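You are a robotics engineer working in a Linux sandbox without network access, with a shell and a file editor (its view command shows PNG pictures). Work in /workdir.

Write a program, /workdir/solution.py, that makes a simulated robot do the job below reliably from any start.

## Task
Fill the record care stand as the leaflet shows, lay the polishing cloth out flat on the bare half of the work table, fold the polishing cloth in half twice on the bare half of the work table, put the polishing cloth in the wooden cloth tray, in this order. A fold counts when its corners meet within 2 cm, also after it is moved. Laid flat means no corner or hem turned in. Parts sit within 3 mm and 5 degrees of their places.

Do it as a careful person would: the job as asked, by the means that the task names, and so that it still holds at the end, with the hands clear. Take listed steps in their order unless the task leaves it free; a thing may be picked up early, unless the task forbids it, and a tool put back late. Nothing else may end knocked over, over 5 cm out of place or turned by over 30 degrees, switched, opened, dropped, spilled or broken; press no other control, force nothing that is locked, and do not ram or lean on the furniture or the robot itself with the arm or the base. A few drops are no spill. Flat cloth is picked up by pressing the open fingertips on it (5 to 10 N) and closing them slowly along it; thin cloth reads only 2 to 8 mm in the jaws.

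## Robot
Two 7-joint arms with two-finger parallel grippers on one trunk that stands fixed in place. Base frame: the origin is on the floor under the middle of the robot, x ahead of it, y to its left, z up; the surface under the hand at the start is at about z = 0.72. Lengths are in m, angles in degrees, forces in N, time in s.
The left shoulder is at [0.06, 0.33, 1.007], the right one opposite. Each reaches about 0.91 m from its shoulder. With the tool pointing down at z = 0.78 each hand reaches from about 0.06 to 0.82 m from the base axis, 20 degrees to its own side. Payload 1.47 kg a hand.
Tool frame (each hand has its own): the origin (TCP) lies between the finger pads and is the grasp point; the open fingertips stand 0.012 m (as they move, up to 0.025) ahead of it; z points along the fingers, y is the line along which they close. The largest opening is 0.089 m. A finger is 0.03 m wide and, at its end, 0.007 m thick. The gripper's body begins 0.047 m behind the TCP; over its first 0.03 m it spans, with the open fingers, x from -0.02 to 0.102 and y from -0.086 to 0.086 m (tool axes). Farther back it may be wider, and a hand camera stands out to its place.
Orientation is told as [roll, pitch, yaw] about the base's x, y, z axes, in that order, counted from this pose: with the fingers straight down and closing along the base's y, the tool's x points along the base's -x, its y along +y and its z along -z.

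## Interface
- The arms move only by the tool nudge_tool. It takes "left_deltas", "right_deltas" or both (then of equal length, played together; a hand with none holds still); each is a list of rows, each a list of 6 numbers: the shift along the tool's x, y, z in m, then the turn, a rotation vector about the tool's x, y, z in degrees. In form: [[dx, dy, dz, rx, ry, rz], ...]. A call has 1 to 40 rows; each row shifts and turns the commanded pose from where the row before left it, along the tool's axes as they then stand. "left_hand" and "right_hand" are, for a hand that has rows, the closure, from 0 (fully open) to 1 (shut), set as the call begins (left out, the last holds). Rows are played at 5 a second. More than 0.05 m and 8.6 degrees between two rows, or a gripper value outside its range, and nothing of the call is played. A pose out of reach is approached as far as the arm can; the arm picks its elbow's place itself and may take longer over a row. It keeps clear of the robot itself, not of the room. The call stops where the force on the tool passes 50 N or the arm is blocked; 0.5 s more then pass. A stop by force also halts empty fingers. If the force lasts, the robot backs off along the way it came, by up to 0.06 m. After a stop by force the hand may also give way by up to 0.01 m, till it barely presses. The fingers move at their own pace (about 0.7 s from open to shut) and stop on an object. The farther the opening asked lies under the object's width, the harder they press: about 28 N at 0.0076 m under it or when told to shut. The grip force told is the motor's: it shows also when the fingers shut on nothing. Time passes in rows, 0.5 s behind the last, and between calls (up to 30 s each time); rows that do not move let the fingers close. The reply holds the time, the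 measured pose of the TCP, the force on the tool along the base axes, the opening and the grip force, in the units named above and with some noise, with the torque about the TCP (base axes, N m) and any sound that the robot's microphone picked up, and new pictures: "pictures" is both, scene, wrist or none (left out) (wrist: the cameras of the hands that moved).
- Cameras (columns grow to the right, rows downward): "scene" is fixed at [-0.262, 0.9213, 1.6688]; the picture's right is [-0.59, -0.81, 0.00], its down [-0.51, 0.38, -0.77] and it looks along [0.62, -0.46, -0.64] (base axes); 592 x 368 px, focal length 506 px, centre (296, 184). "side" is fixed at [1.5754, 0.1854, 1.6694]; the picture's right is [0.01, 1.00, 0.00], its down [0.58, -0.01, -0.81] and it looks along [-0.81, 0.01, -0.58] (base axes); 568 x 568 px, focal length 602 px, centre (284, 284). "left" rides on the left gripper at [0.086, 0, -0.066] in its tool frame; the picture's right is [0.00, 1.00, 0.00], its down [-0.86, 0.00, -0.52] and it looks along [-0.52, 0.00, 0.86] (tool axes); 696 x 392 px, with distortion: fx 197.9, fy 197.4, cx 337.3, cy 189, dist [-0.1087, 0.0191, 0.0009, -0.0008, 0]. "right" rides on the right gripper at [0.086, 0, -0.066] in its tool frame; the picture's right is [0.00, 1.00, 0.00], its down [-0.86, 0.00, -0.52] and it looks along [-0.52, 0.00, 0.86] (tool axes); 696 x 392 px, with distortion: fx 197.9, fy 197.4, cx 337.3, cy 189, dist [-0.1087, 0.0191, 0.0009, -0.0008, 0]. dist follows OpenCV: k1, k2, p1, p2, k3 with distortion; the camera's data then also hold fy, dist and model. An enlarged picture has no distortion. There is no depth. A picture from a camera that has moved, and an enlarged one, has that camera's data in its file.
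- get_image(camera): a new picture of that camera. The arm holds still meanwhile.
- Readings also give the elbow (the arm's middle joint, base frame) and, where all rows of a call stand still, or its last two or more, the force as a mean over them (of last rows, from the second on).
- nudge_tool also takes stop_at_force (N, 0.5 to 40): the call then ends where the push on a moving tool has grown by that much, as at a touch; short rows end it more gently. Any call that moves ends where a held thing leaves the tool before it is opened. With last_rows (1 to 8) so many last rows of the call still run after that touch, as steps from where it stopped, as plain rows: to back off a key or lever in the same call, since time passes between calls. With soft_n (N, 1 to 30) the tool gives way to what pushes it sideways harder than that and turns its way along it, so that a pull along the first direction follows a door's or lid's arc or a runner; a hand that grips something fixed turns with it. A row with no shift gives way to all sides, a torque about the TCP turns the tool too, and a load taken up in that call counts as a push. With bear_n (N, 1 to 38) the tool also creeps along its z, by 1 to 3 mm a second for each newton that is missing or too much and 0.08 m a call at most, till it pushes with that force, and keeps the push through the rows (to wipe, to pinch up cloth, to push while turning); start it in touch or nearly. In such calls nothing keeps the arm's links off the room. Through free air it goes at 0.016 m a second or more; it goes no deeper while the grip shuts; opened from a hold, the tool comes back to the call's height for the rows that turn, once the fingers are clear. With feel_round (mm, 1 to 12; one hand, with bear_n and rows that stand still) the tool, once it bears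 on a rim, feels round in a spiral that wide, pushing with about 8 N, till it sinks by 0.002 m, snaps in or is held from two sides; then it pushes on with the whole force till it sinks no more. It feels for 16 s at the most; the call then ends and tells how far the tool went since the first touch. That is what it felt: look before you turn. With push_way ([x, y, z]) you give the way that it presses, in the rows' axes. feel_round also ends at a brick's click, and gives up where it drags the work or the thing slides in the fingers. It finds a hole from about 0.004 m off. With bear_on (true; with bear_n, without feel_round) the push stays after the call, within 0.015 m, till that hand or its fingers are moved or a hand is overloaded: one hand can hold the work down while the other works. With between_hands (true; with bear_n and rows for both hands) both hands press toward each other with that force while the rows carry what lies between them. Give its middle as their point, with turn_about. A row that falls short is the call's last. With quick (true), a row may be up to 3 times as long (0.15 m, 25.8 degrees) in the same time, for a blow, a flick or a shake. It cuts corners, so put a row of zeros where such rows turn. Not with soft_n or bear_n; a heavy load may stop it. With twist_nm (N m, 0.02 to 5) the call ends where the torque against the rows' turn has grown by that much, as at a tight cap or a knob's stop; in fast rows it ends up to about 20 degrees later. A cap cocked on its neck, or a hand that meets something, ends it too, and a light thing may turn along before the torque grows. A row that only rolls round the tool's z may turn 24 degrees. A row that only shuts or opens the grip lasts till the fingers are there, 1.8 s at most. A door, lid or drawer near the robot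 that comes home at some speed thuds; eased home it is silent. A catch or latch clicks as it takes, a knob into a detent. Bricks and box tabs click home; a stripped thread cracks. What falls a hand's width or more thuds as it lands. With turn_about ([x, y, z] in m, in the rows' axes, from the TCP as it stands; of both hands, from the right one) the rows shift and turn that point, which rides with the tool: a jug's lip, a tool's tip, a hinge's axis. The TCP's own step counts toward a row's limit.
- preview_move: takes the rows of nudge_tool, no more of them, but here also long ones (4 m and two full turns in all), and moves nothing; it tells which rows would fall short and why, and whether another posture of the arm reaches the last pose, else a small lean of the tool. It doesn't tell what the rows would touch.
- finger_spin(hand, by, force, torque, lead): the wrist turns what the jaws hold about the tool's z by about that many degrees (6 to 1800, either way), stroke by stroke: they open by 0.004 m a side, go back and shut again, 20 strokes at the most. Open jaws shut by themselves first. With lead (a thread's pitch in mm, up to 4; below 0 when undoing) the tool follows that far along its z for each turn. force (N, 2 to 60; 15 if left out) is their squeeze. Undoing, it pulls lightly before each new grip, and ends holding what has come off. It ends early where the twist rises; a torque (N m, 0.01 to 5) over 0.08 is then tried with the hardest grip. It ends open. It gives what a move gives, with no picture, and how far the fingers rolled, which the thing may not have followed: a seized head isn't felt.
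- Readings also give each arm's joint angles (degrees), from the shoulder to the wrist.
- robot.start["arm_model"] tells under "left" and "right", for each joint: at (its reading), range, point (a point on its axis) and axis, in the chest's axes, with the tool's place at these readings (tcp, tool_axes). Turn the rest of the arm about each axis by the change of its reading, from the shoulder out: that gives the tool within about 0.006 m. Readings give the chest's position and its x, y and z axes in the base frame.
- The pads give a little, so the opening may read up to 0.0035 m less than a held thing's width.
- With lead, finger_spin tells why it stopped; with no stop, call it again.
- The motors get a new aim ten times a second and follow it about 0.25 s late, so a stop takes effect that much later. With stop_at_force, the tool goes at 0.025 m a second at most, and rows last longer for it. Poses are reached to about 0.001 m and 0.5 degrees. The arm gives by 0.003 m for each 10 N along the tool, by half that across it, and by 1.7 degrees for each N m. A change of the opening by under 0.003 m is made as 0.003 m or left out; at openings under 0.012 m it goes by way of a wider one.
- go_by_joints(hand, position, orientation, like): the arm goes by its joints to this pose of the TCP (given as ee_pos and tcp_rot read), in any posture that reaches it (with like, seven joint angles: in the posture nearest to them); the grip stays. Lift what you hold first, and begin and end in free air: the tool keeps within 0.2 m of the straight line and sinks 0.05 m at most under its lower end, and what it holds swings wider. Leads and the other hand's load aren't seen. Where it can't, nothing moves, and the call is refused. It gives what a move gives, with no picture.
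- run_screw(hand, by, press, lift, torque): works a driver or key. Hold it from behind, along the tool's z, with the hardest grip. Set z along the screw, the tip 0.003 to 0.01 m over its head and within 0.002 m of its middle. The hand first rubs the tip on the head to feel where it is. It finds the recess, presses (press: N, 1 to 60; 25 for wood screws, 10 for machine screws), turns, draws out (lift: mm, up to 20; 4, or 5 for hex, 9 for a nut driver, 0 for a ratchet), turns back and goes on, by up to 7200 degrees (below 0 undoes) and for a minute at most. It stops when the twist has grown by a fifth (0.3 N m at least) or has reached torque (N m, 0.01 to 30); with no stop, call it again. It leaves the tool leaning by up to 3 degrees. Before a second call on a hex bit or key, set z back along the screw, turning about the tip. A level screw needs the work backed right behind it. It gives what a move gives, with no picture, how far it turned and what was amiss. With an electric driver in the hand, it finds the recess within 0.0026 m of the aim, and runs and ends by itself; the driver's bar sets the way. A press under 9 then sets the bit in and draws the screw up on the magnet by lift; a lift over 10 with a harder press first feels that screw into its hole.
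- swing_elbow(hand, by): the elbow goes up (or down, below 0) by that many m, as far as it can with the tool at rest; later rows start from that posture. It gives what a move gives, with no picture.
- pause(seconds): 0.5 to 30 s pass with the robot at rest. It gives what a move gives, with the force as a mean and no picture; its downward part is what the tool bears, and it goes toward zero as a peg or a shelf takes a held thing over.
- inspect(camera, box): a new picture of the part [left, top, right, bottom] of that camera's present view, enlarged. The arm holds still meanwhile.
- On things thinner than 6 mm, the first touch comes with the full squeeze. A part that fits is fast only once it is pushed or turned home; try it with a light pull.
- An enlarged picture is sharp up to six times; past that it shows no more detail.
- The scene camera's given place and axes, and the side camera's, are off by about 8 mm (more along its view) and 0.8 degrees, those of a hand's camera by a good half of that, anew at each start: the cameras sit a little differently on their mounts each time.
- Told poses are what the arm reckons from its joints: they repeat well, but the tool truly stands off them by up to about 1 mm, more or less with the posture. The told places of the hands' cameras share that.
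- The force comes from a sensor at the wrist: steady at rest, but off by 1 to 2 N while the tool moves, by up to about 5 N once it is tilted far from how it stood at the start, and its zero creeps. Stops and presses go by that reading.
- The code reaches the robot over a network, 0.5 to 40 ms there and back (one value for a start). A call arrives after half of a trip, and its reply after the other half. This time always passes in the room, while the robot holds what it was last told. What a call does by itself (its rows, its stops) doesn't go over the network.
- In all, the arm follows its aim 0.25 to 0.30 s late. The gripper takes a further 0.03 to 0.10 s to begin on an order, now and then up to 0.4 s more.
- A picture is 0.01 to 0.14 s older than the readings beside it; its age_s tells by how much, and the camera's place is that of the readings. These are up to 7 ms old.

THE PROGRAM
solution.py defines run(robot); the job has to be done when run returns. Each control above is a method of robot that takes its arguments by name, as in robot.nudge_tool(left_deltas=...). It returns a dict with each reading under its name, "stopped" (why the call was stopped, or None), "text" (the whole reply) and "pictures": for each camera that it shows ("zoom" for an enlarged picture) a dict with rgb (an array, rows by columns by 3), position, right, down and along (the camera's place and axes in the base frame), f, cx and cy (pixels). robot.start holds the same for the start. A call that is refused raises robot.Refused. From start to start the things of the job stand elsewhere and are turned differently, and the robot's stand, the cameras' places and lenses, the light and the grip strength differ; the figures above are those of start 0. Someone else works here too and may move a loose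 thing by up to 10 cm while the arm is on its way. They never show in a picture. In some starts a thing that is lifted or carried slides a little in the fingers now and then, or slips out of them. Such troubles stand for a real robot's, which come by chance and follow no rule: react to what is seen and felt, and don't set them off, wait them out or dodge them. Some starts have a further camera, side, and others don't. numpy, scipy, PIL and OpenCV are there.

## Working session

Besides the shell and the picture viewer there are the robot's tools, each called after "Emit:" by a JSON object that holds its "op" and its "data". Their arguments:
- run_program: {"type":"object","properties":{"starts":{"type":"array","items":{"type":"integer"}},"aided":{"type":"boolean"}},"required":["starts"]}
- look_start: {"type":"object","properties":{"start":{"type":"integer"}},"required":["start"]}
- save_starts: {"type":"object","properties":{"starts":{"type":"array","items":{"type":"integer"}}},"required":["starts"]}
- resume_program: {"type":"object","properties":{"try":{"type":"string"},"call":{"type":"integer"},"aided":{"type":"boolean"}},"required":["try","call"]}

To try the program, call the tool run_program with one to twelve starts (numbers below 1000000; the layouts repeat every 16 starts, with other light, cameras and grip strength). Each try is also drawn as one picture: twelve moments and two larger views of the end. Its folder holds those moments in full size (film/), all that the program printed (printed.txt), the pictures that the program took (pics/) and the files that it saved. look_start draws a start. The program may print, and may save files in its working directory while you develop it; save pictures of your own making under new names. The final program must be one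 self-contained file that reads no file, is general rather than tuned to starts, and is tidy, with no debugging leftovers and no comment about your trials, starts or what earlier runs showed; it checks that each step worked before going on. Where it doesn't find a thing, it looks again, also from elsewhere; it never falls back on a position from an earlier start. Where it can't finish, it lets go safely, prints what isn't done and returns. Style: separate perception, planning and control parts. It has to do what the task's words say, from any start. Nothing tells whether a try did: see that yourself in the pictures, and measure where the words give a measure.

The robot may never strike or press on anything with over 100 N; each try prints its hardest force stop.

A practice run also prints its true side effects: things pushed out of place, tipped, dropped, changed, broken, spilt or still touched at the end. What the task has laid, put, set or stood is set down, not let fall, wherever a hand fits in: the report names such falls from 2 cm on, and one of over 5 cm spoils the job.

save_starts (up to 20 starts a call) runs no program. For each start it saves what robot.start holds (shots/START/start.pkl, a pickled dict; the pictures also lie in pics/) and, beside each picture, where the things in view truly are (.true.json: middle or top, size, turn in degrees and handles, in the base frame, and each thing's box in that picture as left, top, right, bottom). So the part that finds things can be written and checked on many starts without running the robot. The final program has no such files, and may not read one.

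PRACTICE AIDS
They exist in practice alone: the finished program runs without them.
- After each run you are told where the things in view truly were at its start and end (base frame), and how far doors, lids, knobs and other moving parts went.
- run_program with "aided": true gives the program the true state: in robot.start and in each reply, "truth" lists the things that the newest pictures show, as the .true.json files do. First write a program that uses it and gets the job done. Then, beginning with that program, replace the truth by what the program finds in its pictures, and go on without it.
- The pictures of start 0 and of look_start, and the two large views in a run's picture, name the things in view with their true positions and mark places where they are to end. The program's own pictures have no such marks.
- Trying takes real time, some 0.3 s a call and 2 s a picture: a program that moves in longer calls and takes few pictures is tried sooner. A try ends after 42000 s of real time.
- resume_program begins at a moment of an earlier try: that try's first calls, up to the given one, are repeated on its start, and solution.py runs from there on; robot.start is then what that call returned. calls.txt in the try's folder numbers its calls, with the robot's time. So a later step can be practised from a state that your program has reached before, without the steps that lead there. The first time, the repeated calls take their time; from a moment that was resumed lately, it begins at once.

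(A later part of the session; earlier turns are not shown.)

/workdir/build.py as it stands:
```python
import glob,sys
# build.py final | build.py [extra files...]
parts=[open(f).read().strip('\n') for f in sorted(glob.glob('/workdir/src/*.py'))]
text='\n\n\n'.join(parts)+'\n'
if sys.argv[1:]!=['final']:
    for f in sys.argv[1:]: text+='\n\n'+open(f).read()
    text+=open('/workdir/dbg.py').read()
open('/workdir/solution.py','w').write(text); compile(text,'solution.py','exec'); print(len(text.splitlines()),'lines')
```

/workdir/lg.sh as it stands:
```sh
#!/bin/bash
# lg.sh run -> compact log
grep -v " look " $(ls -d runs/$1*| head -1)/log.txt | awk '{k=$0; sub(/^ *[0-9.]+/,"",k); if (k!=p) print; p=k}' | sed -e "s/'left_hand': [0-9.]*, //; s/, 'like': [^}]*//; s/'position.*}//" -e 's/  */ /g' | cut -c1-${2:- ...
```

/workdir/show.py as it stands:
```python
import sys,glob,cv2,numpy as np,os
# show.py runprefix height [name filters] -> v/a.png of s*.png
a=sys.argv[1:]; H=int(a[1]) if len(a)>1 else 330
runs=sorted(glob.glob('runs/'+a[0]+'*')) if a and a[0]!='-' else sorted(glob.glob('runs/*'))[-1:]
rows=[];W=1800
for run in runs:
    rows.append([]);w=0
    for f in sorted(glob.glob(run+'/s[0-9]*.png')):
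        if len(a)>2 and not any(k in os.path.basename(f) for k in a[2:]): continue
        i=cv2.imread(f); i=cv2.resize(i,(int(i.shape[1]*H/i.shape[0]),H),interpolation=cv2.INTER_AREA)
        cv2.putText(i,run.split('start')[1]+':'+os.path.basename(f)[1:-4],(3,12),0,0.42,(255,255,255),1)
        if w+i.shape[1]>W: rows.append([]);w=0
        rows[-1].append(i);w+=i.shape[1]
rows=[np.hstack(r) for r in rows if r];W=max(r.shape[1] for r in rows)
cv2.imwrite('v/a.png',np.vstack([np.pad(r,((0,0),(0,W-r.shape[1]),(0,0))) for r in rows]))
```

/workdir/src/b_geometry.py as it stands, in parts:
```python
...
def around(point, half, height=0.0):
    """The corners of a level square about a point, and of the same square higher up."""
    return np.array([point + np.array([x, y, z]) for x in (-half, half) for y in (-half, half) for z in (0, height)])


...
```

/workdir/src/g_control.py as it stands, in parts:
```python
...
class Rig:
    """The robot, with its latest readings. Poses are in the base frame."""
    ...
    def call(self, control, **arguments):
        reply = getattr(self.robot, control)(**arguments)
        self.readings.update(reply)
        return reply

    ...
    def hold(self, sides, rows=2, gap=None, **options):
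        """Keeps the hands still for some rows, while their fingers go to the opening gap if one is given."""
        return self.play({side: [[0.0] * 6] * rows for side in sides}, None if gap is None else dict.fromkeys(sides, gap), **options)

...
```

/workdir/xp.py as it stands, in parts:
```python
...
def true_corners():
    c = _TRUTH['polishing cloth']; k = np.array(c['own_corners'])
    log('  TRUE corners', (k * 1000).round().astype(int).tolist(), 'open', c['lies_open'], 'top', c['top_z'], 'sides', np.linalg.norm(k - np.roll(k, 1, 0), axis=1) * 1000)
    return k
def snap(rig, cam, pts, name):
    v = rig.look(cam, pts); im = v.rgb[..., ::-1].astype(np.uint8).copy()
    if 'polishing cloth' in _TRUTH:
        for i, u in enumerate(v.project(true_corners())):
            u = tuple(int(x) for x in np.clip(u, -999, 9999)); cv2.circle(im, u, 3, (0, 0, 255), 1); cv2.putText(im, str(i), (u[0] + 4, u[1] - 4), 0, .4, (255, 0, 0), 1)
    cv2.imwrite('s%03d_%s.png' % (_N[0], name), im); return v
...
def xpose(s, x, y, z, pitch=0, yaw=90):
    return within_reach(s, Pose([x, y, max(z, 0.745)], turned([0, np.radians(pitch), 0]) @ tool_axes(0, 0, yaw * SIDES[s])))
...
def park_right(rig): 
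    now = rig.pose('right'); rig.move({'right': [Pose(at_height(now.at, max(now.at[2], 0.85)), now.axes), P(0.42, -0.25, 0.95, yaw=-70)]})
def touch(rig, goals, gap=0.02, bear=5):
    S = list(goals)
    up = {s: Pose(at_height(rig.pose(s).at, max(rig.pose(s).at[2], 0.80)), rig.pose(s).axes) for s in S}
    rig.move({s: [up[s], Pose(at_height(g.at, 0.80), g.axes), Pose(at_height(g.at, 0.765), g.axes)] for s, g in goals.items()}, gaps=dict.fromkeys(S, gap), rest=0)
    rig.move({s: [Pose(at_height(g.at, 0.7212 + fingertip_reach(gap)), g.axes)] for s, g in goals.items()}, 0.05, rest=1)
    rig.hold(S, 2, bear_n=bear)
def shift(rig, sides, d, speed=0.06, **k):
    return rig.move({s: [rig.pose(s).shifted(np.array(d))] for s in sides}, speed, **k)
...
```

View /workdir/v/a.png

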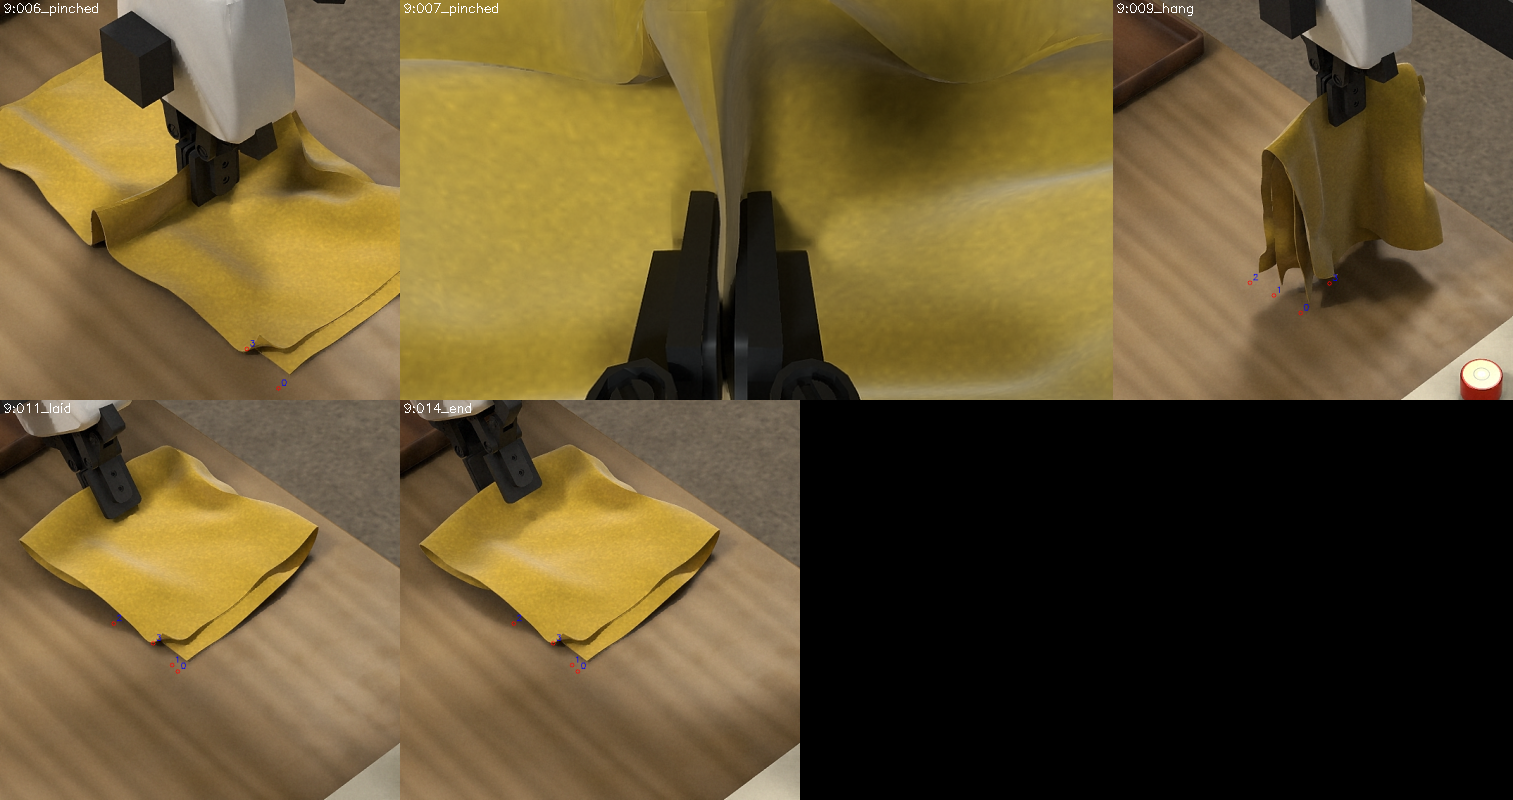

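```bash
cd /workdir
for r in 005 006 007 010 014 017; do echo == $r; ls runs/${r}_start9 | tr '\n' ' ' | cut -c1-300; echo; done; sed -n '/^def run/,/^$/p' runs/007_start9/solution.py | head -40; sed -n '/^def run/,/^$/p' runs/006_start9/solution.py | head -30;  sed -n '/^def run/,/^$/p' runs/005_start9/solution.py | head -20
```

```text
== 005
calls.txt film film.png pics printed.txt solution.py 

== 006
calls.txt film film.png pics printed.txt solution.py 

== 007
calls.txt film film.png pics printed.txt solution.py 

== 010
calls.txt film film.png pics printed.txt solution.py 

== 014
calls.txt film film.png log.txt pics printed.txt s008_held.png s010_hang.png s012_laid.png s013_laid.png s015_open.png s019_top.png solution.py v008.pkl v010.pkl v012.pkl v013.pkl v015.pkl v019.pkl 

== 017
calls.txt film film.png log.txt pics printed.txt s006_dragged.png s010_top.png s011_end.png solution.py v006.pkl v010.pkl v011.pkl 

def run(robot):
    g=Rig(robot)
    P=unproj(load('/workdir/runs/006_start9/pics/024_zoom.png'),[297,37],0.725)[0]; print(P)
    p=P[:2]+[0.014,0]
    pinch(g,{'left':(p,rot([0,0,0]))},gap=0.03)
    both(g,[[0.48,0.0,0.85],[0.46,0.05,1.06]],0.115); g.show(); g.pic('side'); corners(g)
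    both(g,[[0.46,0.05,1.06]],0.19,stop_at_force=3,step=0.005); g.show(); g.pic('side'); corners(g)
    half=(g.pos('left')[1]-g.pos('right')[1])/2-0.003
    both(g,[[0.40,0.05,1.06],[0.40,0.05,1.03],[0.47,0.05,0.98],[0.57,0.05,0.88],[0.68,0.05,0.77]],half,step=0.035); g.show(); g.pic('side'); corners(g)
    g.grip(['left','right'],clos(0.04),n=2)
    both(g,[[0.68,0.05,0.85]],half)
    g.go('right',[0.4,-0.3,1.0],rot([0,0,0]))
    overhead(g,'left',[0.55,0.08],0.36); g.zoom('left',[150,40,490,300]); corners(g)
def run(robot):
    g=Rig(robot)
    g.go('left',[0.40,0.55,1.0],rot([0,0,0]))
    pts=[[0.52,0.20,1.14],[0.52,0.20,1.125],[0.52,0.15,1.085],[0.52,0.08,1.02],[0.52,-0.02,0.92],[0.52,-0.10,0.82],[0.52,-0.15,0.775]]
    g.move({'right':[(p,leaned('right',p,rot([0,0,0]))) for p in pts[:2]]},step=0.035); g.show(); g.pic('side'); corners(g)
    g.move({'right':[(p,leaned('right',p,rot([0,0,0]))) for p in pts[2:]]},step=0.035); g.show(); g.pic('side'); corners(g)
    overhead(g,'left',[0.52,0.15],0.3); g.zoom('left',[150,40,490,300])
def run(robot):
    g=Rig(robot); k=corners(g)
    g.go('left',[0.40,0.55,1.0],rot([0,0,0]))
    overhead(g,'right',[0.55,0.08],0.25); g.zoom('right',[220,60,460,260])
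    d=np.array([-0.8,0.6])
    p=k[1][:2]+0.016*d
    pinch(g,{'right':(p,rot([0,0,-37]))},gap=0.03)
    g.pic('right')
    pts=[[*p,0.85],[0.56,0.05,1.0],[0.52,0.05,1.2]]
    g.move({'right':[(p,leaned('right',p,rot([0,0,0]))) for p in pts]},step=0.04); g.show(); g.pic('side'); corners(g)
    g.go('left',[0.45,0.38,1.0],rot([-70,0,0])@Rot.from_euler('z',90,degrees=True).as_matrix()); g.show(); g.pic('left'); corners(g)
```

```bash
cd /workdir && python - <<'E'
import cv2,glob,numpy as np
ims=[]
for r in ('005','006','007'):
    fs=sorted(glob.glob(f'runs/{r}_start9/pics/*.png')); print(r,[f.split('/')[-1] for f in fs])
E
```

```text
005 ['000_left.png', '000_right.png', '000_scene.png', '000_side.png', '003_zoom.png', '009_right.png', '012_side.png', '014_left.png']
006 ['015_left.png', '019_side.png', '022_side.png', '024_zoom.png']
007 ['026_zoom.png', '033_side.png', '036_side.png', '038_side.png', '045_zoom.png']
```

```bash
cd /workdir && python - <<'E'
import cv2,glob,numpy as np
fs=['005_start9/pics/003_zoom','005_start9/pics/012_side','006_start9/pics/019_side','006_start9/pics/024_zoom','007_start9/pics/033_side','007_start9/pics/036_side','007_start9/pics/038_side','007_start9/pics/045_zoom']
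ims=[]
for f in fs:
    i=cv2.imread('runs/'+f+'.png'); i=cv2.resize(i,(int(i.shape[1]*380/i.shape[0]),380),interpolation=cv2.INTER_AREA); cv2.putText(i,f[:3]+f[15:],(3,14),0,.5,(255,255,255),1); ims.append(i)
rows=[np.hstack(ims[:4]),np.hstack(ims[4:])];W=max(r.shape[1] for r in rows)
cv2.imwrite('v/a.png',np.vstack([np.pad(r,((0,0),(0,W-r.shape[1]),(0,0))) for r in rows]))
E
```

```text
(no output)
```

View /workdir/v/a.png

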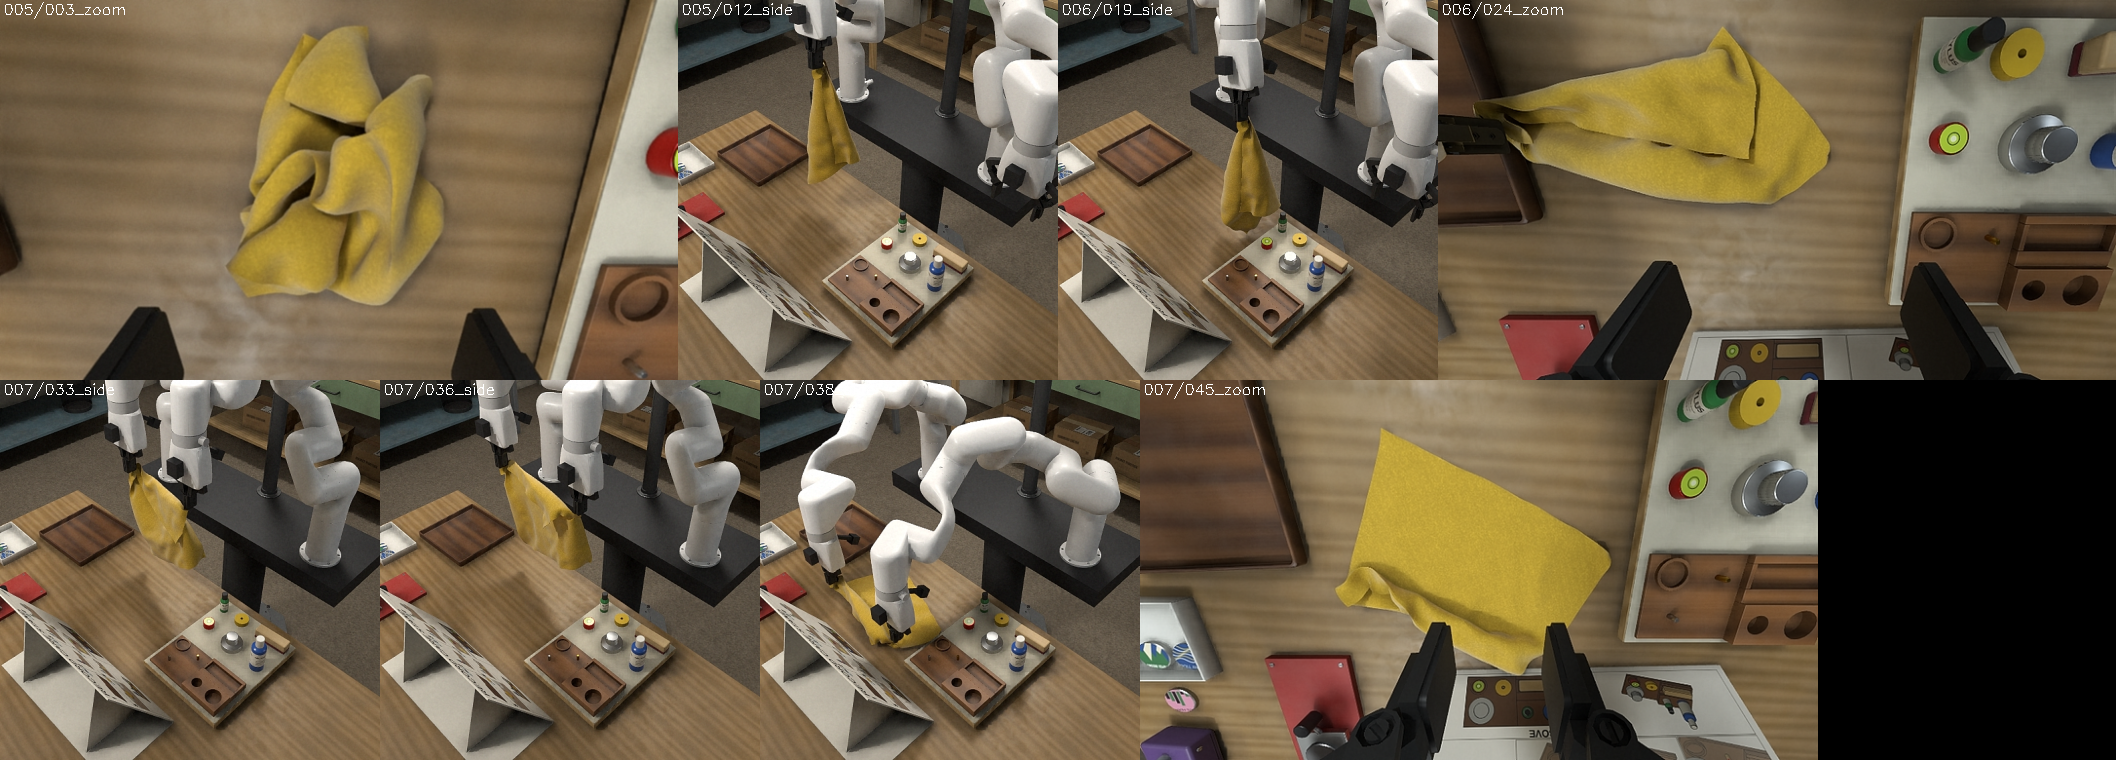

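```bash
cd /workdir && cat > e1.py <<'E'
def run(robot):
    rig = Rig(robot); k = true_corners(); c = np.array([0.68, 0.18, 0.72])
    park_right(rig)
    snap(rig, 'side', around(c, 0.03, 0.01), 'before')
    for secs, bear in ((1, 10), (25, 10), (5, 35)):
        touch(rig, {'left': xpose('left', 0.665, 0.145, 0, yaw=45)}, 0.0, 3)
        shift(rig, ['left'], [0.018, 0.04, 0], 0.04, bear_n=3)
        rig.hold(['left'], 3, bear_n=bear, bear_on=True); rig.call('pause', seconds=secs); true_corners()
        shift(rig, ['left'], [0, 0, 0.1], 0.15); true_corners()
        snap(rig, 'side', around(c, 0.04, 0.01), 'after')
        if secs == 1: rig.call('pause', seconds=10); true_corners()
E
python build.py xp.py e1.py
```

```text
1299 lines
```

Emit:
{"op": "resume_program", "data": {"try": "017_start9", "call": 106, "aided": true}}

```text
start 9: the program ran to its end; ended at 273 s after 27 calls; force stops 0; side effects: none; picture: runs/027_start9/film.png
truly, at the start (base frame, m): record wash bottle middle [0.53, 0.465, 0.8], turned -90.0 degrees; stylus fluid vial middle [0.45, 0.285, 0.78], turned -90.0 degrees; record weight middle [0.525, 0.38, 0.766], turned -90.0 degrees; single adaptor middle [0.448, 0.346, 0.754], turned -90.0 degrees; velvet record brush middle [0.447, 0.446, 0.763], turned -86.0 degrees; bubble level middle [0.52, 0.295, 0.757], turned -90.0 degrees; polishing cloth middle [0.554, 0.084, 0.742], its own corners [[0.574, 0.063, 0.721], [0.636, 0.018, 0.725], [0.55, 0.124, 0.721], [0.448, 0.106, 0.721]], 21% lying open; bare half of the work table top [0.65, 0.31, 0.72], turned -90.0 degrees; tray top [0.507, -0.275, 0.725], turned -88.0 degrees; cream care board middle [0.565, 0.38, 0.734], turned -90.0 degrees; record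 care stand middle [0.65, 0.38, 0.76], turned -90.0 degrees
truly, at the end (base frame, m): record wash bottle middle [0.53, 0.465, 0.8], turned -90.0 degrees; stylus fluid vial middle [0.45, 0.285, 0.78], turned -90.0 degrees; record weight middle [0.525, 0.38, 0.766], turned -90.0 degrees; single adaptor middle [0.448, 0.346, 0.754], turned -90.0 degrees; velvet record brush middle [0.447, 0.446, 0.763], turned -86.0 degrees; bubble level middle [0.52, 0.295, 0.757], turned -90.0 degrees; polishing cloth middle [0.604, 0.129, 0.722], its own corners [[0.426, 0.257, 0.721], [0.487, -0.046, 0.732], [0.776, 0.008, 0.721], [0.708, 0.256, 0.729]], 90% lying open; bare half of the work table top [0.65, 0.31, 0.72], turned -90.0 degrees; tray top [0.507, -0.275, 0.725], turned -88.0 degrees; leaflet middle [0.866, 0.215, 0.853], turned -89.0 degrees; record care stand middle [0.65, 0.38, 0.76], turned -90.0 degrees; wooden cloth tray middle [0.507, -0.275, 0.731], turned -88.0 degrees; cream care board middle [0.565, 0.38, 0.734], turned -90.0 degrees; badge tray middle [0.72, -0.41, 0.732], turned -90.0 degrees; pin badge middle [0.748, -0.36, 0.727], turned -97.0 degrees; pin badge middle [0.747, -0.41, 0.727], turned -96.0 degrees
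truly, parts that move: badge die slide slides from 0 (shut) to 100 (open) mm: 0 at the start, 0 to 0 on the way, 0 at the end
```

```bash
cd /workdir; ./lg.sh 027 200 | sed 's/ open .*//; s/\[ *-\?0\.[0-9]* *-\?0\.[0-9]* *-\?[89][09]\.[0-9 ]*\]//g' | grep -v "nudge [0-9]* l" | grep "TRUE\|bear_on\|done"; python show.py 027 300
```

```text
196.7 TRUE corners [[376, 197, 721], [386, -115, 732], [697, -113, 721], [682, 180, 732]]
197.9 TRUE corners [[376, 197, 721], [386, -115, 732], [697, -113, 721], [682, 180, 732]]
207.2 #7 nudge 3 {'bear_n': 10, 'bear_on': True} l [684.3 184.7 745.6] [-0.2 -0.1 44.8] gap 0.0 g22 F[-2.5 0.4 9.8] 
208.8 TRUE corners [[392, 217, 721], [415, -94, 732], [721, -79, 721], [700, 221, 731]]
210.9 TRUE corners [[392, 217, 721], [415, -94, 732], [721, -79, 721], [699, 220, 732]]
221.5 TRUE corners [[392, 217, 721], [415, -94, 732], [721, -79, 721], [699, 220, 732]]
229.5 #16 nudge 3 {'bear_n': 10, 'bear_on': True} l [685.6 184.6 745.6] [-0.3 -0.2 45. ] gap 0.0 g22 F[-2.5 0.2 9.3] 
255.0 TRUE corners [[406, 237, 721], [450, -72, 732], [753, -35, 721], [707, 256, 729]]
257.2 TRUE corners [[406, 237, 721], [450, -72, 732], [753, -35, 721], [707, 256, 729]]
265.2 #24 nudge 3 {'bear_n': 35, 'bear_on': True} l [688.4 183.4 745.2] [-0.6 -0.3 45.1] gap 0.0 g22 F[-6.3 2.1 26.3] 
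270.7 TRUE corners [[427, 257, 721], [487, -46, 732], [776, 8, 721], [708, 256, 729]]
272.9 TRUE corners [[426, 257, 721], [487, -46, 732], [776, 8, 721], [708, 256, 729]]
272.9 done real 478
```

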